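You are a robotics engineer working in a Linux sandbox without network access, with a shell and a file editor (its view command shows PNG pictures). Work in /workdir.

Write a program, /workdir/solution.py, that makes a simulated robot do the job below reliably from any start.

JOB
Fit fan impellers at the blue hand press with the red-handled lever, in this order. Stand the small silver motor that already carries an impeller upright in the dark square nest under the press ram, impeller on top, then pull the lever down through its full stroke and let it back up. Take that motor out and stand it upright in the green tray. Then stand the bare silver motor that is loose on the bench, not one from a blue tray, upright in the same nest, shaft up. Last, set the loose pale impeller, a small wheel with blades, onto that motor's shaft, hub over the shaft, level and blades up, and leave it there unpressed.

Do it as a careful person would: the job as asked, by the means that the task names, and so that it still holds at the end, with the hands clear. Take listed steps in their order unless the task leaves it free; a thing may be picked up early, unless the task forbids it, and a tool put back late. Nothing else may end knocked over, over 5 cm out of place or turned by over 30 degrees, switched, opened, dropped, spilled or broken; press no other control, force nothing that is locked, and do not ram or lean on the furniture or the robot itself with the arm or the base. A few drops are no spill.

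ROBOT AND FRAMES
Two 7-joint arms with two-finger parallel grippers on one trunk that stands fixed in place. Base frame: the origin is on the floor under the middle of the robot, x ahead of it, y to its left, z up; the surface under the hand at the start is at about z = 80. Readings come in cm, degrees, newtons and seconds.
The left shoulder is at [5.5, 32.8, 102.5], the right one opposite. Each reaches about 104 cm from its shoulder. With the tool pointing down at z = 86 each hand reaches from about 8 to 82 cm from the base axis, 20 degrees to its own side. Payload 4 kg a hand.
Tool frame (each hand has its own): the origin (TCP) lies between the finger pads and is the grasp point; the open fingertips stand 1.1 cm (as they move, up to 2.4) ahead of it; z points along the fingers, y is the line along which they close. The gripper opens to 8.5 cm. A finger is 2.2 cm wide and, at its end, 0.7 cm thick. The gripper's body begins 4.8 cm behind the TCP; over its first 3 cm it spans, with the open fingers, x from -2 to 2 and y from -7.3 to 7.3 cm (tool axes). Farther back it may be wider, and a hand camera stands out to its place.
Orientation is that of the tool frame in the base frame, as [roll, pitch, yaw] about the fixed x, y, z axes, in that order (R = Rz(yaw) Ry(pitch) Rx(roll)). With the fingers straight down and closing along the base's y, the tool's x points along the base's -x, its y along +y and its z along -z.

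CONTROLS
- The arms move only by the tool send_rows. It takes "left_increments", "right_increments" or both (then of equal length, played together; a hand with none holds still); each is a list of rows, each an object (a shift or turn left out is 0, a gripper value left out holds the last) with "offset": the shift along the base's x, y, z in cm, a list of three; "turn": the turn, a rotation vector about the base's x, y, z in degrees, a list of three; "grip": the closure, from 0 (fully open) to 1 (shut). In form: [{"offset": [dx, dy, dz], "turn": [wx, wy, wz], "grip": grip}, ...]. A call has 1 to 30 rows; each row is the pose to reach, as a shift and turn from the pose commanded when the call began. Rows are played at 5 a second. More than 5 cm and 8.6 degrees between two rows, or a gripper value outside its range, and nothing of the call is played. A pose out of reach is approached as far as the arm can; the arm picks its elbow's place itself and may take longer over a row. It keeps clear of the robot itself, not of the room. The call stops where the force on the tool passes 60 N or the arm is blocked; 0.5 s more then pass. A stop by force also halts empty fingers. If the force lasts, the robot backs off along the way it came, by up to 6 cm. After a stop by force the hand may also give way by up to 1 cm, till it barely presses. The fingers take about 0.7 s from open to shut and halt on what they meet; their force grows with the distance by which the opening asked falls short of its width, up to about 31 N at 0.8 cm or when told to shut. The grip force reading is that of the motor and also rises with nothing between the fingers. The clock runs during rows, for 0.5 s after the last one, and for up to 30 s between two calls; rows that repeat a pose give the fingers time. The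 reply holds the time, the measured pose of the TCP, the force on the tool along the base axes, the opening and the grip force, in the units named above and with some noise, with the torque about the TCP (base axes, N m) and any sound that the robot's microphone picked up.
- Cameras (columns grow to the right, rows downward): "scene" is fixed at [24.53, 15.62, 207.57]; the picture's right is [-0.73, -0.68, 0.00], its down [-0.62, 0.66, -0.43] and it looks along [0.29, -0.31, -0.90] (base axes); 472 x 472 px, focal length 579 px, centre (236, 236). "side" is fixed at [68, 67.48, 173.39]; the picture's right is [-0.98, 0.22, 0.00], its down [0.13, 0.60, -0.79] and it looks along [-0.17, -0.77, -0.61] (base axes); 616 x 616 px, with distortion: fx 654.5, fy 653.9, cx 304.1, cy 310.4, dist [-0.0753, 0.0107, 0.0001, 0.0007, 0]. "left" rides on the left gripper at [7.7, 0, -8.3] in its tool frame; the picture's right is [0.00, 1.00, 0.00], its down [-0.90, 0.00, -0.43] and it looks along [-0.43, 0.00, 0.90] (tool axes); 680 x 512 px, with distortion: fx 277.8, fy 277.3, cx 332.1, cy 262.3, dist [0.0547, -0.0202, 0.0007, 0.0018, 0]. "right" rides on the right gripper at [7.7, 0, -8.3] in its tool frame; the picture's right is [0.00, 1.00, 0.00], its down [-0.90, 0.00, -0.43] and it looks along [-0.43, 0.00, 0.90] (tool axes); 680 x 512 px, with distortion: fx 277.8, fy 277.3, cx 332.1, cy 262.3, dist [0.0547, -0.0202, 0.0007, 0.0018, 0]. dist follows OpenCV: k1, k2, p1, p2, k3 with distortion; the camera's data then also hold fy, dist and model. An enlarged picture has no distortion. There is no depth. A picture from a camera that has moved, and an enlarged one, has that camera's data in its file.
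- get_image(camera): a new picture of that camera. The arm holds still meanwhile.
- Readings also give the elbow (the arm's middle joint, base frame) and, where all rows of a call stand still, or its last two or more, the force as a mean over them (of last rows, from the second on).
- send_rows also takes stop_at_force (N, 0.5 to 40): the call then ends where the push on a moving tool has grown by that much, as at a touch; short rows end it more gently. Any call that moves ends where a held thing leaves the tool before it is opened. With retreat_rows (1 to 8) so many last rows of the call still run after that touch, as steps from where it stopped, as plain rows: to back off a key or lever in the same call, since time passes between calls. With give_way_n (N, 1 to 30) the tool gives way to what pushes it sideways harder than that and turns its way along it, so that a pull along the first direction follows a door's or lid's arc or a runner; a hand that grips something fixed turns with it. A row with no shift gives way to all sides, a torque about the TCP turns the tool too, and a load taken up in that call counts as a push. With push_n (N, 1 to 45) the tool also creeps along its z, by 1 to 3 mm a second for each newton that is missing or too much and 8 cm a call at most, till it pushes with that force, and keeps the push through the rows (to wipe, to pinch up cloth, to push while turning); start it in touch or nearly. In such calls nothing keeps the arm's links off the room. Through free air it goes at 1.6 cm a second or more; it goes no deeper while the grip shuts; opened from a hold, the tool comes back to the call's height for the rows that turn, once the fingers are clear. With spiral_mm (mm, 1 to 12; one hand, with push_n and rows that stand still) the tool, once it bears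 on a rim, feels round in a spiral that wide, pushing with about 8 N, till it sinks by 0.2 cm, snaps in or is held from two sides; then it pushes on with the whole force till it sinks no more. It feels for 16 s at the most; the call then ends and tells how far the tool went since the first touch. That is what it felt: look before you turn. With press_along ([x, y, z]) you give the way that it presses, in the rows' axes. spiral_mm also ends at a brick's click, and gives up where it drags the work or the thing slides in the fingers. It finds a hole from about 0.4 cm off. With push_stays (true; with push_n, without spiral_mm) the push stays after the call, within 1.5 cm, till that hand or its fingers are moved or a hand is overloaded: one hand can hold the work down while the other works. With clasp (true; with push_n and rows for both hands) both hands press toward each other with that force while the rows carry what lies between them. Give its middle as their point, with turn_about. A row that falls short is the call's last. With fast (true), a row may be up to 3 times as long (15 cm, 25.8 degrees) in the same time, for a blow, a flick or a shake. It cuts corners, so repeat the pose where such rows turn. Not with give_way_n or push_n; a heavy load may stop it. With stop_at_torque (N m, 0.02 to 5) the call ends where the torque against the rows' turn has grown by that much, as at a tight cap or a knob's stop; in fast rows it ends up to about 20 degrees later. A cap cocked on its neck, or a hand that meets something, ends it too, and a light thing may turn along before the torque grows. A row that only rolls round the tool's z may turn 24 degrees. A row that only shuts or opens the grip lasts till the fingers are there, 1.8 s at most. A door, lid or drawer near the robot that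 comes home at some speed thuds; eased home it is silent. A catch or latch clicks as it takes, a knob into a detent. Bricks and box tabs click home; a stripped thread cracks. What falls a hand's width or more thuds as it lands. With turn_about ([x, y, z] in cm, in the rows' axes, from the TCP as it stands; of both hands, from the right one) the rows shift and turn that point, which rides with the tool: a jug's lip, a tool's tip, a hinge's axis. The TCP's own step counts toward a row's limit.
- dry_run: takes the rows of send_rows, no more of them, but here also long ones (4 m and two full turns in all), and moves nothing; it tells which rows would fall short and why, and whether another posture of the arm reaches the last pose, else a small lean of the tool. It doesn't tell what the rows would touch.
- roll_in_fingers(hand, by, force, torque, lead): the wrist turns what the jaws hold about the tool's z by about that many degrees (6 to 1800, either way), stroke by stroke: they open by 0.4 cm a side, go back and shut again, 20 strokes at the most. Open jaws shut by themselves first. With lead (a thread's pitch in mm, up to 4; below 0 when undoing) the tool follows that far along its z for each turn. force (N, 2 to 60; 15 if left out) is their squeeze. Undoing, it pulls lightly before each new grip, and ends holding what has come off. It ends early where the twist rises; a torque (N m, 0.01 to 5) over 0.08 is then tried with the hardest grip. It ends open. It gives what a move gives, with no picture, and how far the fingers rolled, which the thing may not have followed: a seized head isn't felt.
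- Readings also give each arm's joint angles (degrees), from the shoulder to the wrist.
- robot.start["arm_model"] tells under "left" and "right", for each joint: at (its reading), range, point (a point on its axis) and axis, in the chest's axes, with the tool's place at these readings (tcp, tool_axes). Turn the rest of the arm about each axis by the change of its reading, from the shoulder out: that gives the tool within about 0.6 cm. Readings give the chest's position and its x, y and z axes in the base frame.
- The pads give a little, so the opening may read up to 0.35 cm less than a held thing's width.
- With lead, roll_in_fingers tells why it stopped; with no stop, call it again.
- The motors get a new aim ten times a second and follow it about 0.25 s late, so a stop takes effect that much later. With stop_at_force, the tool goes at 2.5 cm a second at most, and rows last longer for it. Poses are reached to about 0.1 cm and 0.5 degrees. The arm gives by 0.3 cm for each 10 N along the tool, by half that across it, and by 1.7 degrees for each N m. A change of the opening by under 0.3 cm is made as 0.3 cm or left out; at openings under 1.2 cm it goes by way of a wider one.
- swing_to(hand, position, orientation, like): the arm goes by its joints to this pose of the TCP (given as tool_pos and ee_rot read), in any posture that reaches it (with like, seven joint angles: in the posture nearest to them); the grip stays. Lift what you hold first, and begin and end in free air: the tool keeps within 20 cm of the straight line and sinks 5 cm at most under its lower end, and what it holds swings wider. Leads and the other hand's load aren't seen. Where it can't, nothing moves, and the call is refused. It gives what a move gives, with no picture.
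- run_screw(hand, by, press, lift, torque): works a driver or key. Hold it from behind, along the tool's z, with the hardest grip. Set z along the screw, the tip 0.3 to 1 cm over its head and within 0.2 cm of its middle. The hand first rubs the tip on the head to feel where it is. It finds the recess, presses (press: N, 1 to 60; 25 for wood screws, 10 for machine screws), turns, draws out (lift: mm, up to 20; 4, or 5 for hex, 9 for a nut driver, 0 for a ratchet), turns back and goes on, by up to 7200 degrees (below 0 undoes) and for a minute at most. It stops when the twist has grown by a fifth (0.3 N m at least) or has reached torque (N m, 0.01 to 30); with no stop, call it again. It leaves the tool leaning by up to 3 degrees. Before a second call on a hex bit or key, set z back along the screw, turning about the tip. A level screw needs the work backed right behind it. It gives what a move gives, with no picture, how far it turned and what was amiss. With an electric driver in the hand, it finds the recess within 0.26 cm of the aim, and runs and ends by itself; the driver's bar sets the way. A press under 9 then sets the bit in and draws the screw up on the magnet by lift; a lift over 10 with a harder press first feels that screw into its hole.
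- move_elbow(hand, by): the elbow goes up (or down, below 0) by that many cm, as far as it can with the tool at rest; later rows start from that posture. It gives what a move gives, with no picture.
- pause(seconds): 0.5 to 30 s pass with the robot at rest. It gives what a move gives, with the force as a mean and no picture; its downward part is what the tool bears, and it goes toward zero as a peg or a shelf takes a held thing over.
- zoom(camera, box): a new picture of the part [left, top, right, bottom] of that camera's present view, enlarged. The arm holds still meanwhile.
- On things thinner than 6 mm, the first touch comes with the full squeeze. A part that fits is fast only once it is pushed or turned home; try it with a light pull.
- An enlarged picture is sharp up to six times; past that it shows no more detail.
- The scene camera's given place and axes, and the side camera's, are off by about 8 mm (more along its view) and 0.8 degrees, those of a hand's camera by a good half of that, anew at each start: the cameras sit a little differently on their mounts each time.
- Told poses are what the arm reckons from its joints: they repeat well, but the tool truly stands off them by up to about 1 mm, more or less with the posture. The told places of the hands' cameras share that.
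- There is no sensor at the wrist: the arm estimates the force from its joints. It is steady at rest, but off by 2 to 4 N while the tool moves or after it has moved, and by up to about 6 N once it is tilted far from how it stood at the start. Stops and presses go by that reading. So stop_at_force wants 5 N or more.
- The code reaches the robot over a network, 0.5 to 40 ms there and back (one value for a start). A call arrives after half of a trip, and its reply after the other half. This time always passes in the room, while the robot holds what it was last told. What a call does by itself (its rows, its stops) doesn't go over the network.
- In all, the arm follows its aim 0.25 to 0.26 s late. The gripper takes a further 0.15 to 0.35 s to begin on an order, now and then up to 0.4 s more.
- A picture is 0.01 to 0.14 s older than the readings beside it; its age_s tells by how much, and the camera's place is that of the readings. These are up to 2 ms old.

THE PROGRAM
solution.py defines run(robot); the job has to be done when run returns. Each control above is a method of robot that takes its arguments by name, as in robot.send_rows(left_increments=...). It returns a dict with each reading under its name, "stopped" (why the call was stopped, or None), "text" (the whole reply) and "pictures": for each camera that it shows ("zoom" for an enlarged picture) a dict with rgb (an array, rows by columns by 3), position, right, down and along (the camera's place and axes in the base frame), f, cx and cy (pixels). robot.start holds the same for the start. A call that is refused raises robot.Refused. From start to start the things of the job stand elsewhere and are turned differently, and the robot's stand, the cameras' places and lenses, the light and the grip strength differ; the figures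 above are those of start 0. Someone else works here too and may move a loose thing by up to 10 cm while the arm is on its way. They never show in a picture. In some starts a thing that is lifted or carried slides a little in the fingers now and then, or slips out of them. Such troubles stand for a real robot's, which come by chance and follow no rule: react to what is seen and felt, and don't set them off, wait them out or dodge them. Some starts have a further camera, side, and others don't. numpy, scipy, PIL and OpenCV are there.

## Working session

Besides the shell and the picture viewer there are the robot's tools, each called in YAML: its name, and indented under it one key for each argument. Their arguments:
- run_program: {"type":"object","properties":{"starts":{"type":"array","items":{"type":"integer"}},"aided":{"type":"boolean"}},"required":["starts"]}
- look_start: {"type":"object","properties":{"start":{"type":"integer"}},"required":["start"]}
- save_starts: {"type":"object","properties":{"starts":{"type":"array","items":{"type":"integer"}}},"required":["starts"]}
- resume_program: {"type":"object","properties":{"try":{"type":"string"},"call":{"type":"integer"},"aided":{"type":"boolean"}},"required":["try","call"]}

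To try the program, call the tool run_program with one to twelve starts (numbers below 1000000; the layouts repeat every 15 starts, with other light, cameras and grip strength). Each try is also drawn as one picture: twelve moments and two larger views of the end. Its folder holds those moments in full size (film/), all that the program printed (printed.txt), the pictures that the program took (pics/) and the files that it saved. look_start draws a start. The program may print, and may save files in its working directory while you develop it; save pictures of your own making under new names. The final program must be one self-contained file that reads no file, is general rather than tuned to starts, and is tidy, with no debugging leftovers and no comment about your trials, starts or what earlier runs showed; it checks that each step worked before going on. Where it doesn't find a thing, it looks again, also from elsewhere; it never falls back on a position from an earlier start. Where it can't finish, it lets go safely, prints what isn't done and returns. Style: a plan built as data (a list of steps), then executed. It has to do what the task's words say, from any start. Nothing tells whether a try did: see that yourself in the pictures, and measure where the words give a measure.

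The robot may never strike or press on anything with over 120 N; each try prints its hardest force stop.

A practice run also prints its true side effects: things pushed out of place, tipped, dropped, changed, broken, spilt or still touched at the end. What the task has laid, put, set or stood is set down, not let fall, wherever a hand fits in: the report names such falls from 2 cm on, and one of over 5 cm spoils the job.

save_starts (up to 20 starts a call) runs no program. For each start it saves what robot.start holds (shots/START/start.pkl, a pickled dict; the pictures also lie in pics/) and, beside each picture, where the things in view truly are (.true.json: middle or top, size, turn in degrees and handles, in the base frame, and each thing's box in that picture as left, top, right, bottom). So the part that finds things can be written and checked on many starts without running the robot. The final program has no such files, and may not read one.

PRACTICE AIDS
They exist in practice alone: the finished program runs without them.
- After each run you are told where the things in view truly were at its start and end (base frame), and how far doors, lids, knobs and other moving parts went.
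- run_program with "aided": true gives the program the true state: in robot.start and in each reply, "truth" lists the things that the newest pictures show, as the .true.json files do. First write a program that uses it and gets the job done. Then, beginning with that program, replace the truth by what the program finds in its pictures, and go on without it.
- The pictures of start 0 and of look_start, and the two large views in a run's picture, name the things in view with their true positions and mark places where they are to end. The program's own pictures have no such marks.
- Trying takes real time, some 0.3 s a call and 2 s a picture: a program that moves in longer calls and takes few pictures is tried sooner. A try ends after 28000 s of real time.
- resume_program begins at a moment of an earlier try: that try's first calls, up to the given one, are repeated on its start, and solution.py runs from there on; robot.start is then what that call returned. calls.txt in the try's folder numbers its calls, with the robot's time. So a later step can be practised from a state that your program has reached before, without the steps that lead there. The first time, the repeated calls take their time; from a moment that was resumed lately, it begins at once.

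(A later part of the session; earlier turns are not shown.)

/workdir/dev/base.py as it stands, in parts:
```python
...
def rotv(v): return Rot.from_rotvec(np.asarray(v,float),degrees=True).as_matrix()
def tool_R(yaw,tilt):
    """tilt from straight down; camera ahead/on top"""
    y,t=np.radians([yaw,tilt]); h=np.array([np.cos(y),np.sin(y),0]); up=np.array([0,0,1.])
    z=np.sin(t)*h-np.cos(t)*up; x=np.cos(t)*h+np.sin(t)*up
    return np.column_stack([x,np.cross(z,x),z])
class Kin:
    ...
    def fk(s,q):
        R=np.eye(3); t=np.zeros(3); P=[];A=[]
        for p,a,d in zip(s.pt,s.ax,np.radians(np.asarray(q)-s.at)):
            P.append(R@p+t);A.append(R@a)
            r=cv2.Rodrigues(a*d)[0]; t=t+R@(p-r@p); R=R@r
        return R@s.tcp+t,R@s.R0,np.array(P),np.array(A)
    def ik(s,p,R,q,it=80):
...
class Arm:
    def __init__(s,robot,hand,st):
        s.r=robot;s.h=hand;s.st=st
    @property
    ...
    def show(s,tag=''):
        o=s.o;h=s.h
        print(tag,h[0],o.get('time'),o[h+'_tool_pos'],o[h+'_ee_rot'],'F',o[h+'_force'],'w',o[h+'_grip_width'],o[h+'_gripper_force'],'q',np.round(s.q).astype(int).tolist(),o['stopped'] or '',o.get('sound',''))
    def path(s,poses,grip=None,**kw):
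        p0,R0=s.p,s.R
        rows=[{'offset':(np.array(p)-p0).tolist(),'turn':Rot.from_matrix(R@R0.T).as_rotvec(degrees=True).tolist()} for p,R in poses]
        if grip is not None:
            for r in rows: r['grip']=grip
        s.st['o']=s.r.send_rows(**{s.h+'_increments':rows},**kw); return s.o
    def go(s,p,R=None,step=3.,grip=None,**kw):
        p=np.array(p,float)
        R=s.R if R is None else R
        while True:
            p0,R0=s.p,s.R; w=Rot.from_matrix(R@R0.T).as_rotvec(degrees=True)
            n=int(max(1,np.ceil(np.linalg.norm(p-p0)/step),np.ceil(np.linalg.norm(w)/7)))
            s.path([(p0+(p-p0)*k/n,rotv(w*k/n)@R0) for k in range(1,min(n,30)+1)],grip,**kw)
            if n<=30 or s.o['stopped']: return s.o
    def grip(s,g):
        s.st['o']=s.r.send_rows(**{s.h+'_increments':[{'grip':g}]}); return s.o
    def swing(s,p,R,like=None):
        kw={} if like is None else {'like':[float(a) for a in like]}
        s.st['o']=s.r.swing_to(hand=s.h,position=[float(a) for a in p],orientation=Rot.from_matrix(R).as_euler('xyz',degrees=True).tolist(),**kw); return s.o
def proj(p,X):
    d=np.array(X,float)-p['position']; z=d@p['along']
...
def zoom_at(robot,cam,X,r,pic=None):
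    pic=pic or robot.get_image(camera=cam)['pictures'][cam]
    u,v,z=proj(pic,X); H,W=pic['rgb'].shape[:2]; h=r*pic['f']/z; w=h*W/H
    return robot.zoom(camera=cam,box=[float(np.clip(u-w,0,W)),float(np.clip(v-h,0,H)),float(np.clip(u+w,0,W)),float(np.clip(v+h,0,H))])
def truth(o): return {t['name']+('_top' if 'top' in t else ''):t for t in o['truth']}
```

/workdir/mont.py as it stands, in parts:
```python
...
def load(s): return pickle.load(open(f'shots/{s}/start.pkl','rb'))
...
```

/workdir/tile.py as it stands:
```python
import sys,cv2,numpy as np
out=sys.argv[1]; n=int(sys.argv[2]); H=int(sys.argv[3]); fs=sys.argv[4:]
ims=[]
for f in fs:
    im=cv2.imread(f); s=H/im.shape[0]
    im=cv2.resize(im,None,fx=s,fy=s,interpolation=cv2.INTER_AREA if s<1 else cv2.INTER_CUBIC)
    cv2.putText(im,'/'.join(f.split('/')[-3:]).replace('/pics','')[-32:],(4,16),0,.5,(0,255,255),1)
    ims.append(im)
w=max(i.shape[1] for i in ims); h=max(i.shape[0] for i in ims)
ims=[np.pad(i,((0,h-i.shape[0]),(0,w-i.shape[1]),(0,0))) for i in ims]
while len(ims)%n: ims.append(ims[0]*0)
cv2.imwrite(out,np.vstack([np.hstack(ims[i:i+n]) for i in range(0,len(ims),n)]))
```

run_program:
  starts: [0]

```text
start 0: the program ran to its end; ended at 42 s after 25 calls; force stops 0; side effects: none; picture: runs/005_start0/film.png
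truly, at the start (base frame, cm): motor with loose impeller middle [56.9, 0.5, 82.6], turned 3.0 degrees; arbor press nest top [68.0, 3.0, 83.8], turned -90.0 degrees; arbor press lever middle [74.5, -3.0, 116.3], turned to -0.0 degrees (shut 0.0, open 100.0); passed tray top [49.2, -45.5, 80.4], turned -92.0 degrees; untested small motor middle [47.2, -18.0, 82.6], turned 145.0 degrees; unchecked impeller middle [40.6, -13.8, 80.8], turned 82.0 degrees; motor tester ram middle [70.0, -30.0, 103.9], slid to 0.0 (shut 0.0, open 8.5); passed tray middle [49.2, -45.5, 81.5], turned -92.0 degrees; motor tester power switch middle [67.5, -42.7, 84.8], turned to 0.0 degrees (shut 0.0, open 70.0); arbor press ram middle [68.0, 3.0, 106.5], slid to -0.0 (shut 0.0, open 6.0); motor tester start button middle [68.1, -48.0, 84.5], slid to -0.0 (shut 0.0, open 0.4)
truly, at the end (base frame, cm): motor with loose impeller middle [56.9, 0.5, 82.6], turned 3.0 degrees; arbor press nest top [68.0, 3.0, 83.8], turned -90.0 degrees; arbor press lever middle [74.5, -3.0, 116.3], turned to -0.0 degrees (shut 0.0, open 100.0); passed tray top [49.2, -45.5, 80.4], turned -92.0 degrees; untested small motor middle [47.2, -18.0, 82.6], turned 145.0 degrees; unchecked impeller middle [40.6, -13.8, 80.8], turned 82.0 degrees; arbor press ram middle [68.0, 3.0, 106.5], slid to -0.0 (shut 0.0, open 6.0); motor tester ram middle [70.0, -30.0, 103.9], slid to 0.0 (shut 0.0, open 8.5); impeller middle [56.9, 0.5, 85.5], slid to 0.0 (shut 0.0, open 0.5); motor tester power switch middle [67.5, -42.7, 84.8], turned to 0.0 degrees (shut 0.0, open 70.0); passed tray middle [49.2, -45.5, 81.5], turned -92.0 degrees; small motor middle [81.7, 4.6, 147.5], turned -86.0 degrees; small motor middle [81.7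, -0.6, 147.5], turned -37.0 degrees; small motor middle [81.6, 9.8, 147.5], turned -163.0 degrees; small motor middle [81.9, -5.9, 147.5], turned -111.0 degrees; parts tray middle [84.7, 2.1, 146.5], turned -89.0 degrees
truly, parts that move: arbor press lever turns from 0 (shut) to 100 (open) degrees: -0 at the start, -0 to -0 on the way, -0 at the end; motor tester ram slides from 0 (shut) to 85 (open) mm: 0 at the start, 0 to 0 on the way, 0 at the end; motor tester power switch turns from 0 (shut) to 70 (open) degrees: 0 at the start, 0 to 0 on the way, 0 at the end; arbor press ram slides from 0 (shut) to 60 (open) mm: -0 at the start, -0 to -0 on the way, -0 at the end; motor tester start button slides from 0 (shut) to 4 (open) mm: -0 at the start, -0 to -0 on the way, -0 at the end; impeller slides from 0 (shut) to 5 (open) mm: 0 at the start, 0 to 0 on the way, 0 at the end; motor bench tools drawer slides from 0 (shut) to 352 (open) mm: 0 at the start, 0 to 0 on the way, 0 at the end
[  2.51323278  -4.67585624   9.38501212  89.79675585 -13.8750172
  81.14485349  47.4336479 ]
 r 10.8 [41.96, -30.01, 117.98] [-179.8, -20.1, 39.7] F [0.2, 0.4, -0.7] w 8.53 0.0 q [-1, -5, 7, 90, -14, 81, 48]  
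[ 8.75815302 -7.5092167   8.59943263 92.2042933  -5.74225729 76.40935247
 20.3741625 ]
 l 20.4 [42.0, 30.01, 118.04] [-179.9, -20.0, -20.2] F [-0.3, 0.4, 0.2] w 8.53 0.1 q [8, -8, 8, 92, -6, 76, 21]  
 l 24.9 [49.98, 2.97, 104.94] [179.8, -60.1, -19.8] F [-0.5, 0.7, -0.2] w 8.53 0.0 q [1, 18, -57, 127, 114, 44, -126]  
 l 26.7 [52.0, 2.98, 98.1] [175.3, -88.9, 4.3] F [0.5, 0.5, -0.4] w 8.53 0.2 q [44, 53, -26, 127, 122, 105, -168]  
 r 28.6 [45.08, -25.01, 110.11] [179.3, -45.1, 80.5] F [2.1, 0.0, 0.2] w 8.53 0.1 q [-6, 12, 19, 101, -47, 85, 117]  
 r 30.6 [44.97, -20.03, 94.92] [169.5, -89.1, 100.4] F [3.7, 0.0, -0.5] w 8.53 0.1 q [-24, 56, 2, 109, -66, 97, 168]  
 l 32.2 [52.05, 3.02, 98.06] [177.4, -89.0, 2.5] F [0.5, 0.7, -0.7] w 3.0 0.0 q [44, 53, -26, 127, 122, 105, -168]  
 l 34.1 [52.05, 3.02, 98.06] [177.0, -89.0, 2.8] F [0.4, 0.7, -0.6] w 8.53 0.1 q [44, 53, -26, 127, 122, 105, -168]  
 r 37.9 [50.07, -19.93, 98.02] [174.0, -88.7, 61.2] F [1.6, 0.9, -0.6] w 8.53 0.1 q [-71, 112, -97, 134, -66, -22, 169]  
 r 39.9 [49.94, -19.99, 115.0] [-165.8, -88.9, 31.0] F [2.5, 0.3, -1.6] w 8.53 0.0 q [-60, 91, -127, 139, -56, -46, 126]  
 l 41.8 [51.94, 2.97, 115.04] [175.9, -89.0, 4.0] F [0.7, 0.1, -0.9] w 8.53 0.1 q [38, 26, -33, 123, 115, 87, -143]
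```

```bash
cd /workdir; ls runs/005_start0/pics | grep png | tr '\n' ' '; python3 tile.py v/t.png 3 480 $(ls runs/005_start0/pics/*.png | grep -E "zoom") $(ls runs/005_start0/pics/*.png | tail -3) $(ls runs/005_start0/pics/*right.png | sed -n 2p)
```

```text
000_left.png 000_right.png 000_scene.png 000_side.png 010_right.png 011_right.png 012_zoom.png 015_right.png 016_zoom.png 017_scene.png 018_zoom.png 020_scene.png 021_zoom.png 022_side.png 023_zoom.png 025_right.png 028_right.png 030_left.png 
```

View /workdir/v/t.png

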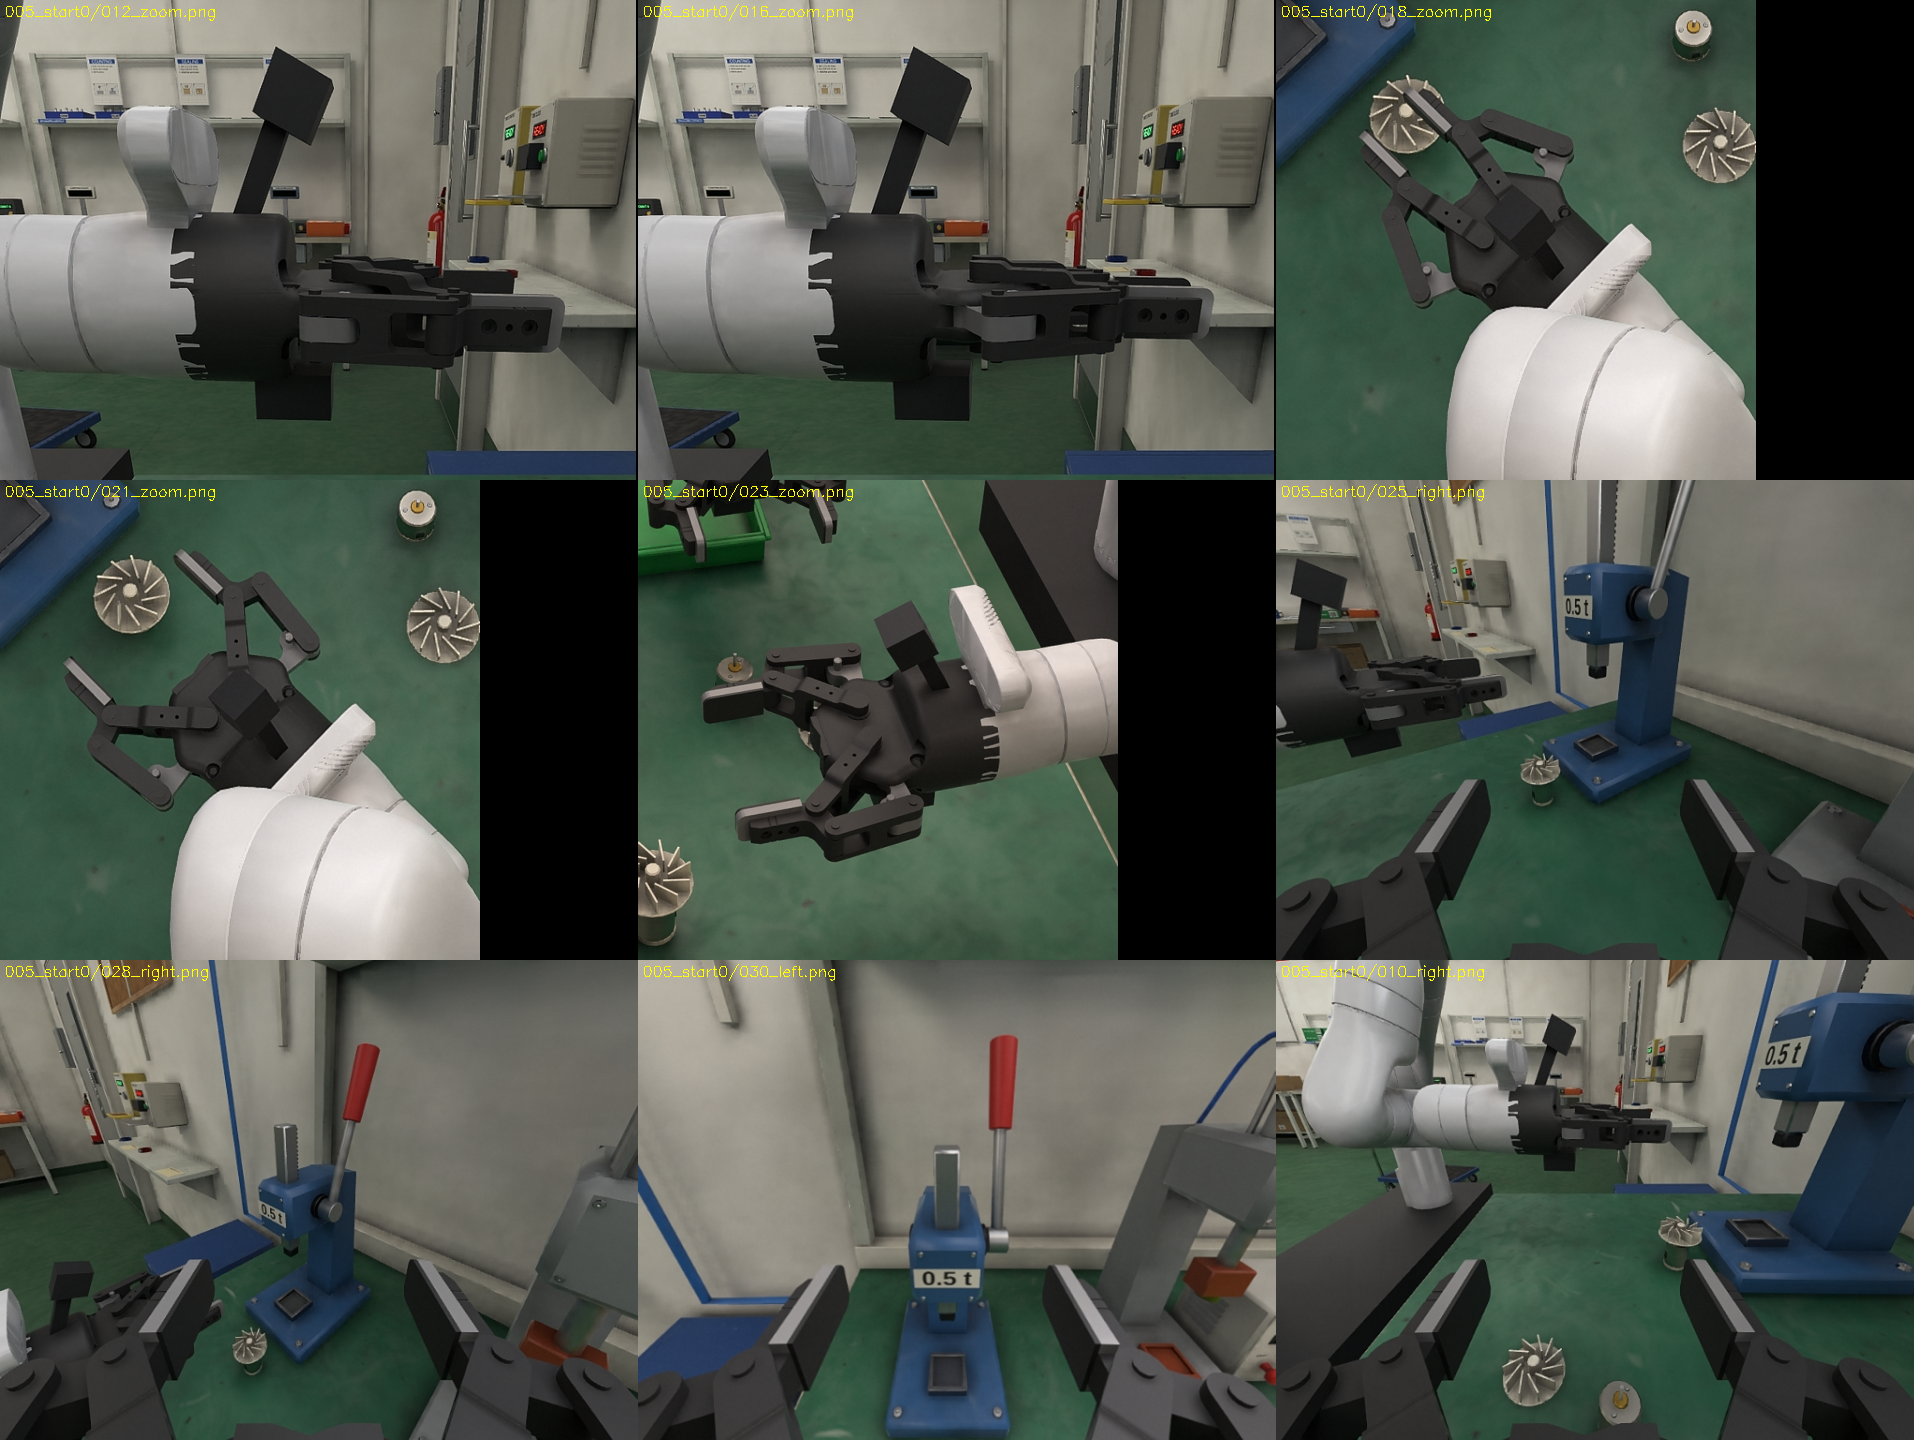

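```bash
cd /workdir; cat > dev/u.py <<'E'
import json,numpy as np,cv2,sys
def pic(f):
    p=json.load(open(f.replace('.png','.json')))
    p={k:(np.array(v,float) if isinstance(v,list) else v) for k,v in p.items()}
    p['rgb']=cv2.cvtColor(cv2.imread(f),cv2.COLOR_BGR2RGB); return p
def ray(p,u,v):
    K=np.array([[p['f'],0,p['cx']],[0,p.get('fy',p['f']),p['cy']],[0,0,1]])
    x,y=cv2.undistortPoints(np.array([[[u,v]]],float),K,np.array(p.get('dist',[0]*5),float)).ravel()
    return p['along']+x*p['right']+y*p['down']
def onp(p,u,v,ax,val):
    d=ray(p,u,v); return p['position']+d*(val-p['position'][ax])/d[ax]
E
python3 - <<'E'
import sys; sys.path.insert(0,'dev')
from u import *
np.set_printoptions(precision=2,suppress=True)
p=pic('runs/005_start0/pics/012_zoom.png'); s=512/480
T=np.array([52,3,98.1])
for n,u,v,y in [('cam top',276,47,1.6),('cam front',333,80,1.6),('cam low',310,145,1.6),('cam back',252,108,1.6),('box bl',256,419,1.5),('box br',331,420,1.5),('body bottom',240,381,2),('body top',240,212,3),('white bottom',100,375,2),('vision top',160,107,0),('vision front',218,160,0),('tip top',565,297,-1.3),('tip bot',558,352,-1.3),('link bot',450,367,-3),('link bot2',300,363,-3.3)]:
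    print(n,onp(p,u*s,v*s,1,y)-T)
p=pic('runs/004_start0/pics/006_zoom.png')
for xf in (64,64.5,65):
  print(xf,[onp(p,(u-638)*s,v*s,0,xf)[1:] for u,v in [(872,35),(1032,35),(950,17),(950,201)]])
print('ram',[onp(p,(u-638)*s,v*s,0,67.2)[1:] for u,v in [(938,271),(968,271),(934,248),(971,248)]])
print('nest rim',[onp(p,(u-638)*s,v*s,2,84.5)[:2] for u,v in [(917,421),(991,421),(920,375),(987,375)]])
p=pic('runs/005_start0/pics/010_right.png')
for n,u,v,y in [('head front low',1759,1093,0),('head front top',1778,1010,0),('ram tip',1785,1147,2.5),('plate front',1720,1285,-4),('plate front top',1722,1262,-4)]:
    print(n,onp(p,(u-1276)*s,(v-960)*s,1,y))
p=pic('runs/005_start0/pics/030_left.png')
print([onp(p,(u-638)*s,(v-960)*s,1,-3) for u,v in [(1003,1036),(1001,1128)]])
print([onp(p,(u-638)*s,(v-960)*s,0,x) for u,v,x in [(990,1040,77.7),(1018,1040,77.7),(989,1128,75),(1012,1128,75)]])
E
```

```text
cam top [-10.34  -1.4    9.72]
cam front [-8.17 -1.4   8.65]
cam low [-9.15 -1.4   6.43]
cam back [-11.42  -1.4    7.72]
box bl [-12.19  -1.5   -5.22]
box br [-8.53 -1.5  -5.27]
body bottom [-12.91  -1.    -3.47]
body top [-12.46   0.     3.91]
white bottom [-19.63  -1.    -3.18]
vision top [-14.66  -3.     7.59]
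vision front [-12.64  -3.     5.83]
tip top [ 1.22 -4.3   0.9 ]
tip bot [ 1.24 -4.3  -1.33]
link bot [-3.51 -6.   -1.54]
link bot2 [-9.45 -6.3  -1.31]
64 [array([  6.87, 107.93]), array([ -0.23, 107.94]), array([  3.4 , 108.61]), array([  3.46, 100.49])]
64.5 [array([  6.96, 107.99]), array([ -0.31, 108.  ]), array([  3.41, 108.68]), array([  3.47, 100.37])]
65 [array([  7.05, 108.05]), array([ -0.39, 108.05]), array([  3.42, 108.75]), array([  3.48, 100.24])]
ram [array([ 4.34, 95.05]), array([ 2.37, 95.05]), array([ 4.56, 96.66]), array([ 2.19, 96.66])]
nest rim [array([64.61,  5.93]), array([64.62,  0.66]), array([69.68,  6.15]), array([69.69,  0.6 ])]
head front low [ 61.62   0.   101.15]
head front top [ 61.24   0.   107.64]
ram tip [67.74  2.5  95.26]
plate front [60.83 -4.   80.31]
plate front top [60.32 -4.   83.73]
[array([ 79.01,  -3.  , 126.57]), array([ 75.11,  -3.  , 117.28])]
[array([ 77.7 ,  -1.4 , 126.08]), array([ 77.7 ,  -4.44, 126.05]), array([ 75.  ,  -1.59, 117.31]), array([ 75.  ,  -4.25, 117.29])]
```

```bash
cd /workdir; python3 - <<'E'
import cv2,numpy as np
def crop(f,box,s):
    im=cv2.imread(f)[box[1]:box[3],box[0]:box[2]]
    im=cv2.resize(im,None,fx=s,fy=s,interpolation=cv2.INTER_CUBIC)
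    im=np.clip((im/255.)**.7*255,0,255).astype(np.uint8)
    return im
a=crop('runs/005_start0/pics/010_right.png',(460,20,680,360),3)
b=crop('runs/005_start0/pics/025_right.png',(270,60,490,400),3)
cv2.imwrite('v/t.png',np.hstack([a,b]))
E
```

```text
(no output)
```

View /workdir/v/t.png

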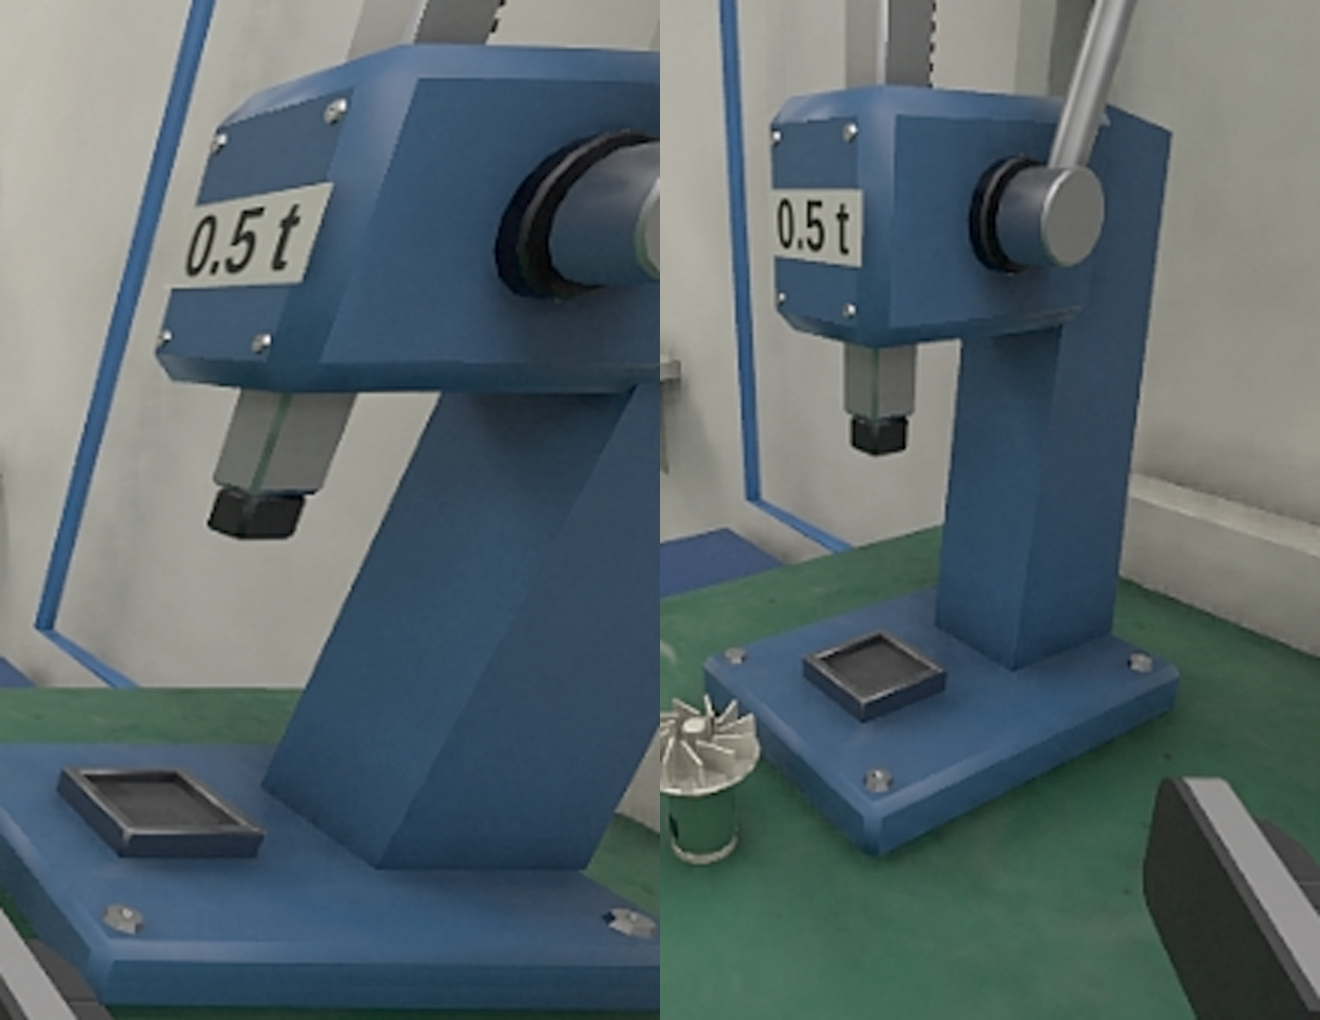

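```bash
cd /workdir; cat >> dev/u.py <<'E'
def tri(obs):
    A=np.zeros((3,3));b=np.zeros(3)
    for p,u,v in obs:
        d=ray(p,u,v); d/=np.linalg.norm(d); M=np.eye(3)-np.outer(d,d); A+=M; b+=M@p['position']
    return np.linalg.solve(A,b)
E
python3 - <<'E'
import sys; sys.path.insert(0,'dev')
from u import *
np.set_printoptions(precision=2,suppress=True)
a=pic('runs/005_start0/pics/010_right.png'); b=pic('runs/005_start0/pics/025_right.png')
A=lambda u,v:(a,460+u/3-.33,20+v/3-.33); B=lambda u,v:(b,270+(u-660)/3-.33,60+v/3-.33)
for n,x,y in [('screw TL',(220,142),(776,135)),('screw TR',(336,111),(851,132)),('screw BR',(262,343),(850,311)),('screw BL',(165,338),(781,298)),('ram tip',(250,540),(876,456)),('head bottom corner',(280,392),(872,347)),
 ('rim near',(122,836),(864,694)),('rim FL',(61,767),(803,657)),('rim BR',(262,831),(945,673)),('rim BL',(187,769),(881,632)),('nest foot',(120,856),(865,720)),('col foot',(381,868),(1016,670)),('col foot L',(262,787),(937,626)),('col foot back',(586,869),(1113,633)),('bolt',(122,915),(878,778)),('bolt back',(630,920),(1140,660)),('plate corner',(105,1005),(878,855))]:
    print(n,tri([A(*x),B(*y)])-[68,3,0])
E
```

```text
screw TL [ -2.81   3.74 107.68]
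screw TR [ -3.23  -2.05 107.55]
screw BR [ -3.22  -2.06 101.73]
screw BL [ -3.47   2.64 101.76]
ram tip [-0.56 -0.57 95.28]
head bottom corner [ -2.18  -2.08 100.32]
rim near [ 1.34  3.14 80.04]
rim FL [-2.82  2.67 84.1 ]
rim BR [ 1.2  -3.91 85.03]
rim BL [ 1.55  1.42 84.8 ]
nest foot [-1.88 -1.51 82.14]
col foot [ 7.11 -3.02 82.76]
col foot L [ 6.87  3.28 82.76]
col foot back [13.55 -4.04 83.51]
bolt [-4.75 -6.48 83.04]
bolt back [13.72 -5.9  82.59]
plate corner [-5.51 -7.85 80.13]
```

```bash
cd /workdir; cat > dev/k2.py <<'E'
import sys,pickle; sys.path.insert(0,'dev')
from base import *
d=pickle.load(open('shots/0/start.pkl','rb'))
def track(K,q,p,R,n=40):
    p0,R0,_,_=K.fk(q); w=Rot.from_matrix(R@R0.T).as_rotvec(degrees=True)
    for k in range(1,n+1):
        q2=K.ik(p0+(np.array(p)-p0)*k/n,rotv(w*k/n)@R0,q)
        if q2 is None: return q,'fail'
        q=q2
    return q,''
KL,KR=Kin(d,'left'),Kin(d,'right')
for K,q0,p,R,q1 in [(KL,[8,-8,8,92,-6,76,21],[50,3,105],tool_R(-20,60),[1,18,-57,127,114,44,-126]),
 (KL,[1,18,-57,127,114,44,-126],[52,3,98],tool_R(0,89),[44,53,-26,127,122,105,-168]),
 (KL,[44,53,-26,127,122,105,-168],[52,3,115],tool_R(0,89),[38,26,-33,123,115,87,-143]),
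 (KL,[57,17,-4,118,-93,-50,54],[52,3,98],tool_R(0,90),[66,50,3,128,-64,-87,1]),
 (KR,[-1,-5,7,90,-14,81,48],[45,-25,110],tool_R(80,45),[-6,12,19,101,-47,85,117]),
 (KR,[-6,12,19,101,-47,85,117],[45,-20,95],tool_R(90,89),[-24,56,2,109,-66,97,168])]:
    q,m=track(K,np.array(q0,float),p,R); print(np.round(q),m,q1,np.round(K.fk(q)[2][3]),np.round(K.fk(q1)[2][3]))
E
python3 dev/k2.py
```

```text
[   8.   15.  -48.  127.  115.   39. -128.]  [1, 18, -57, 127, 114, 44, -126] [ 17.  32. 143.] [ 19.  34. 143.]
[  38.   57.  -36.  127.  125.  113. -162.]  [44, 53, -26, 127, 122, 105, -168] [ 34.  12. 126.] [ 30.  10. 128.]
[  38.   26.  -33.  123.  115.   88. -143.]  [38, 26, -33, 123, 115, 87, -143] [ 21.  22. 140.] [ 21.  22. 140.]
[ 65.  50.   3. 128. -64. -87.   1.]  [66, 50, 3, 128, -64, -87, 1] [ 20.   4. 129.] [ 20.   4. 130.]
[ -9.  12.  15. 101. -47.  84. 116.]  [-6, 12, 19, 101, -47, 85, 117] [ 14. -35. 144.] [ 15. -35. 144.]
[-21.  56.   6. 109. -67.  99. 168.]  [-24, 56, 2, 109, -66, 97, 168] [ 38. -46. 126.] [ 38. -48. 126.]
```

```bash
cd /workdir; cat > dev/e2.py <<'E'
import time
def hd(yaw): return np.array([np.cos(np.radians(yaw)),np.sin(np.radians(yaw)),0])
UP=np.array([0,0,1.])
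def run(robot):
    st={'o':robot.start}; T=truth(robot.start)
    L,Rr=Arm(robot,'left',st),Arm(robot,'right',st)
    KL,KR=Kin(robot.start,'left'),Kin(robot.start,'right')
    p,R=np.array([50,3,105.]),tool_R(-20,70)
    q=KL.ik(p,R,[44,30,2,106,-47,-56,13]); print(q)
    q0=L.q
    for k in range(1,7):
        qq=q0+(q-q0)*k/6; a,b,_,_=KL.fk(qq); L.swing(a,b,qq); L.show(str(np.round(qq)))
    Rr.go([40,-40,110],tool_R(90,0)@rotv([0,0,0])); Rr.show()
    for tilt in (89,80,72,65):
        L.go([48,5,92],tool_R(-30,tilt)); L.go([48,5,87 if tilt>75 else 84.5],grip=.65)
        L.go([48,5,81],step=.2,stop_at_force=6); L.show(f'touch {tilt}')
        L.go([48,5,92])
    A=np.array(T['motor with loose impeller']['centre']); A[2]=80
    N=np.array(T['arbor press nest_top']['top'])
    yaw=-20; R=tool_R(yaw,70); g=-1.3*hd(yaw)+2.8*UP
    L.go(A+g-7*hd(yaw)+4*UP,R,grip=.3); L.go(A+g-5*hd(yaw)); robot.get_image(camera='left')
    L.go(A+g,step=1); L.show(); L.grip(1); L.show('grip'); robot.get_image(camera='left')
    L.go(A+g+6*UP); L.show('lift')
    L.go(N+g+1.5*UP); L.show('over'); robot.get_image(camera='left'); zoom_at(robot,'side',N+3*UP,9)
    L.go(N+g-.3*UP,step=.15,stop_at_force=5); L.show('down')
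    L.grip(.4); L.show('open'); zoom_at(robot,'side',N+3*UP,9)
    L.go(N+g-10*hd(yaw)+1*UP,step=2); L.show('back'); o=robot.get_image(camera='left'); print(truth(o)['motor with loose impeller'])
    zoom_at(robot,'left',N+3*UP,6)
E
cat dev/base.py dev/e2.py > solution.py
```

```text
(no output)
```

run_program:
  starts: [0]
  aided: true

```text
start 0: the program ran to its end; ended at 73 s after 46 calls; force stops 0; side effects: none; picture: runs/006_start0/film.png
truly, at the start (base frame, cm): motor with loose impeller middle [56.9, 0.5, 82.6], turned 3.0 degrees; arbor press nest top [68.0, 3.0, 83.8], turned -90.0 degrees; arbor press lever middle [74.5, -3.0, 116.3], turned to -0.0 degrees (shut 0.0, open 100.0); passed tray top [49.2, -45.5, 80.4], turned -92.0 degrees; untested small motor middle [47.2, -18.0, 82.6], turned 145.0 degrees; unchecked impeller middle [40.6, -13.8, 80.8], turned 82.0 degrees; motor tester ram middle [70.0, -30.0, 103.9], slid to 0.0 (shut 0.0, open 8.5); passed tray middle [49.2, -45.5, 81.5], turned -92.0 degrees; motor tester power switch middle [67.5, -42.7, 84.8], turned to 0.0 degrees (shut 0.0, open 70.0); arbor press ram middle [68.0, 3.0, 106.5], slid to -0.0 (shut 0.0, open 6.0); motor tester start button middle [68.1, -48.0, 84.5], slid to -0.0 (shut 0.0, open 0.4)
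truly, at the end (base frame, cm): motor with loose impeller middle [68.0, 3.0, 86.4], turned 2.0 degrees; arbor press nest top [68.0, 3.0, 83.8], turned -90.0 degrees; arbor press lever middle [74.5, -3.0, 116.3], turned to -0.0 degrees (shut 0.0, open 100.0); passed tray top [49.2, -45.5, 80.4], turned -92.0 degrees; untested small motor middle [47.2, -18.0, 82.6], turned 145.0 degrees; unchecked impeller middle [40.6, -13.8, 80.8], turned 82.0 degrees; impeller middle [68.0, 3.0, 89.3], slid to 0.0 (shut 0.0, open 0.5); arbor press ram middle [68.0, 3.0, 106.5], slid to -0.0 (shut 0.0, open 6.0); passed tray middle [49.2, -45.5, 81.5], turned -92.0 degrees; motor tester ram middle [70.0, -30.0, 103.9], slid to 0.0 (shut 0.0, open 8.5); motor tester power switch middle [67.5, -42.7, 84.8], turned to 0.0 degrees (shut 0.0, open 70.0); motor bench tools drawer middle [42.0, -23.0, 69.0], slid to 0.0 (shut 0.0, open 35.2); motor tester start button middle [68.1, -48.0, 84.5], slid to -0.0 (shut 0.0, open 0.4); motor reject tray middle [40.0, -68.3, 82.5], turned 0.0 degrees
truly, parts that move: arbor press lever turns from 0 (shut) to 100 (open) degrees: -0 at the start, -0 to -0 on the way, -0 at the end; motor tester ram slides from 0 (shut) to 85 (open) mm: 0 at the start, 0 to 0 on the way, 0 at the end; motor tester power switch turns from 0 (shut) to 70 (open) degrees: 0 at the start, 0 to 0 on the way, 0 at the end; arbor press ram slides from 0 (shut) to 60 (open) mm: -0 at the start, -0 to -0 on the way, -0 at the end; motor tester start button slides from 0 (shut) to 4 (open) mm: -0 at the start, -0 to -0 on the way, -0 at the end; impeller slides from 0 (shut) to 5 (open) mm: 0 at the start, 0 to 0 on the way, 0 at the end; motor bench tools drawer slides from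 0 (shut) to 352 (open) mm: 0 at the start, 0 to 0 on the way, 0 at the end
70.1, -20.0] F [1.5, 0.8, 0.0] w 8.53 0.0 q [47, 15, -3, 136, -41, -47, 20]  
 r 16.7 [39.4, -38.76, 110.55] [179.9, 0.2, 108.2] F [0.4, 0.6, -2.1] w 8.53 0.1 q [-142, -53, -54, 91, -47, 118, -175]  
touch 89 l 40.1 [48.2, 4.73, 83.17] [179.1, -76.2, -22.1] F [1.3, -0.2, -0.5] w 3.0 0.0 q [30, 75, -22, 143, -19, -117, 10] stopped in row 17 (left hand): the force on the tool changed by as much as was asked; the commanded pose now lies on the row's line, as far along as the tool got 
touch 80 l 47.1 [48.15, 4.78, 83.23] [178.9, -76.6, -22.1] F [0.8, 1.3, -0.8] w 3.0 0.1 q [31, 75, -20, 143, -19, -117, 8] stopped in row 18 (left hand): the force on the tool changed by as much as was asked; the commanded pose now lies on the row's line, as far along as the tool got 
touch 72 l 51.9 [48.07, 4.98, 83.22] [179.0, -76.6, -22.1] F [2.0, -0.1, 0.3] w 3.0 0.0 q [32, 74, -19, 144, -19, -117, 6] stopped in row 9 (left hand): the force on the tool changed by as much as was asked; the commanded pose now lies on the row's line, as far along as the tool got 
touch 65 l 56.8 [47.97, 5.0, 83.2] [179.1, -76.2, -22.4] F [2.1, 0.3, 0.1] w 3.0 0.1 q [31, 74, -20, 144, -19, -117, 7] stopped in row 10 (left hand): the force on the tool changed by as much as was asked; the commanded pose now lies on the row's line, as far along as the tool got 
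 l 61.8 [55.77, 0.96, 82.85] [-179.8, -70.1, -20.2] F [0.8, 1.2, -0.3] w 6.01 0.0 q [21, 65, -31, 129, -22, -89, 23]  
grip l 63.6 [55.68, 0.89, 82.91] [-179.9, -70.1, -20.1] F [0.9, 1.4, -0.7] w 2.72 31.1 q [21, 65, -31, 129, -22, -89, 23]  
lift l 64.6 [55.64, 0.99, 88.75] [-179.8, -70.0, -20.2] F [-0.2, 0.0, -1.3] w 2.72 31.1 q [19, 55, -35, 131, -28, -82, 26]  
over l 66.1 [66.83, 3.39, 88.09] [-179.7, -70.1, -20.2] F [0.2, 0.7, -1.3] w 2.72 30.3 q [9, 56, -31, 117, -16, -65, 30]  
down l 69.5 [66.75, 3.42, 86.69] [-179.8, -70.4, -20.2] F [1.1, 0.1, 0.4] w 2.72 30.9 q [9, 58, -30, 117, -15, -67, 29] stopped in row 12 (left hand): the force on the tool changed by as much as was asked; the commanded pose now lies on the row's line, as far along as the tool got 
open l 70.8 [66.75, 3.42, 86.68] [-179.8, -70.4, -20.2] F [1.0, 0.1, 0.2] w 5.08 0.0 q [9, 58, -30, 117, -15, -67, 29]  
back l 72.6 [57.4, 6.94, 87.62] [179.9, -70.2, -20.0] F [1.6, 0.0, -1.2] w 5.08 0.2 q [10, 57, -32, 135, -16, -83, 24]  
{'name': 'motor with loose impeller', 'centre': [68.0, 3.0, 86.4], 'size': [2.8, 2.8, 5.3], 'yaw': 2.0, 'tilt': 0, 'foot_top_z': [83.8, 89.1]}
```

```bash
cd /workdir; head -12 runs/006_start0/printed.txt | cut -c1-220; python3 - <<'E'
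import re
s=open('dev/base.py').read()
s=s.replace("s.r=robot;s.h=hand;s.st=st","s.r=robot;s.h=hand;s.st=st;s.cmd=(s.p,s.R)")
s=s.replace("        p0,R0=s.p,s.R\n        rows=","        p0,R0=s.cmd\n        rows=")
s=s.replace("s.st['o']=s.r.send_rows(**{s.h+'_increments':rows},**kw); return s.o","s.st['o']=s.r.send_rows(**{s.h+'_increments':rows},**kw)\n        s.cmd=(s.p,s.R) if s.o['stopped'] else (np.array(poses[-1][0],float),poses[-1][1]); return s.o")
s=s.replace("R=s.R if R is None else R","R=s.cmd[1] if R is None else R").replace("p0,R0=s.p,s.R; w=","p0,R0=s.cmd; w=")
s=s.replace(".tolist(),**kw); return s.o\ndef proj",".tolist(),**kw); s.cmd=(np.array(p,float),R); return s.o\ndef proj")
s+='''
def hd(yaw): return np.array([np.cos(np.radians(yaw)),np.sin(np.radians(yaw)),0])
UP=np.array([0,0,1.])
'''
open('dev/base.py','w').write(s)
E
cat > dev/e3.py <<'E'
def run(robot):
    o=robot.pause(seconds=.5); st={'o':o}
    L=Arm(robot,'left',st)
    N=np.array([68,3,83.8]); P=N+[3,-6,21.1]
    def hp(a,r): return P+r*np.array([np.cos(np.radians(a)),0,np.sin(np.radians(a))])
    L.go([52,0,100],tool_R(-10,70)); L.go([56,-3,124],tool_R(0,75)); L.show()
    a0=72.9; r=20.; R=tool_R(0,a0); z=R[:,2]; d=.6
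    L.go(hp(a0,r)-z*9,R,grip=.2); L.show(); robot.get_image(camera='left')
    L.go(hp(a0,r)-z*d,R,step=1.5); L.grip(1); L.show('grip'); robot.get_image(camera='left')
    for a in [10,20,30,40,50,60,70,80,85,90,94,97,100,102]+[90,70,50,30,10,0]:
        L.go(hp(a0+a,r)-z*d,R,step=1); o=robot.pause(seconds=.6); st['o']=o; L.show(str(a))
        o=robot.get_image(camera='left' if a in(50,100,0) else 'scene'); T=truth(o); print('    ',T['arbor press lever']['now'],T.get('impeller',{}).get('now'))
        if a==100: robot.get_image(camera='side')
    L.grip(.2); L.go(hp(a0,r)-z*12,R); L.show()
E
cat dev/base.py dev/e3.py > solution.py
```

```text
[ 48.23508144  15.08021459  -2.1008104  136.10146841 -41.00566801
 -46.60655636  20.12496413]
[ -81.  -10.  -70.   98.  -19.   69. -128.] l 2.2 [44.6, 28.45, 112.32] [172.4, 18.0, 140.5] F [0.2, -0.3, -0.3] w 8.53 0.1 q [-80, -9, -70, 98, -18, 68, -129]  
[-55.  -5. -56. 105. -23.  46. -98.] l 4.4 [50.22, 21.93, 112.4] [151.7, 23.0, 101.6] F [-0.2, 1.0, -1.0] w 8.53 0.1 q [-53, -5, -54, 105, -23, 46, -98]  
[-29.   0. -43. 113. -28.  23. -68.] l 6.7 [53.5, 15.42, 111.28] [133.5, 10.3, 71.9] F [0.7, 0.6, 0.3] w 8.53 0.0 q [-34, 0, -48, 113, -27, 23, -69]  
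[ -3.   5. -29. 121. -32.  -0. -39.] l 8.9 [54.57, 9.82, 108.65] [125.7, -13.1, 53.8] F [-0.4, 1.3, -0.7] w 8.53 0.2 q [-2, 5, -28, 121, -20, -1, -52]  
[ 22.  10. -16. 128. -37. -24.  -9.] l 11.7 [53.3, 5.67, 105.71] [130.6, -42.7, 36.1] F [0.9, -0.8, -0.9] w 8.53 0.0 q [22, 10, -16, 128, -36, -24, -10]  
[ 48.  15.  -2. 136. -41. -47.  20.] l 13.9 [50.02, 3.03, 104.97] [-179.9, -70.1, -20.0] F [1.5, 0.8, 0.0] w 8.53 0.0 q [47, 15, -3, 136, -41, -47, 20]  
 r 16.7 [39.4, -38.76, 110.55] [179.9, 0.2, 108.2] F [0.4, 0.6, -2.1] w 8.53 0.1 q [-142, -53, -54, 91, -47, 118, -175]  
touch 89 l 40.1 [48.2, 4.73, 83.17] [179.1, -76.2, -22.1] F [1.3, -0.2, -0.5] w 3.0 0.0 q [30, 75, -22, 143, -19, -117, 10] stopped in row 17 (left hand): the force on the tool changed by as much as was asked; the comman
touch 80 l 47.1 [48.15, 4.78, 83.23] [178.9, -76.6, -22.1] F [0.8, 1.3, -0.8] w 3.0 0.1 q [31, 75, -20, 143, -19, -117, 8] stopped in row 18 (left hand): the force on the tool changed by as much as was asked; the command
touch 72 l 51.9 [48.07, 4.98, 83.22] [179.0, -76.6, -22.1] F [2.0, -0.1, 0.3] w 3.0 0.0 q [32, 74, -19, 144, -19, -117, 6] stopped in row 9 (left hand): the force on the tool changed by as much as was asked; the commande
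```

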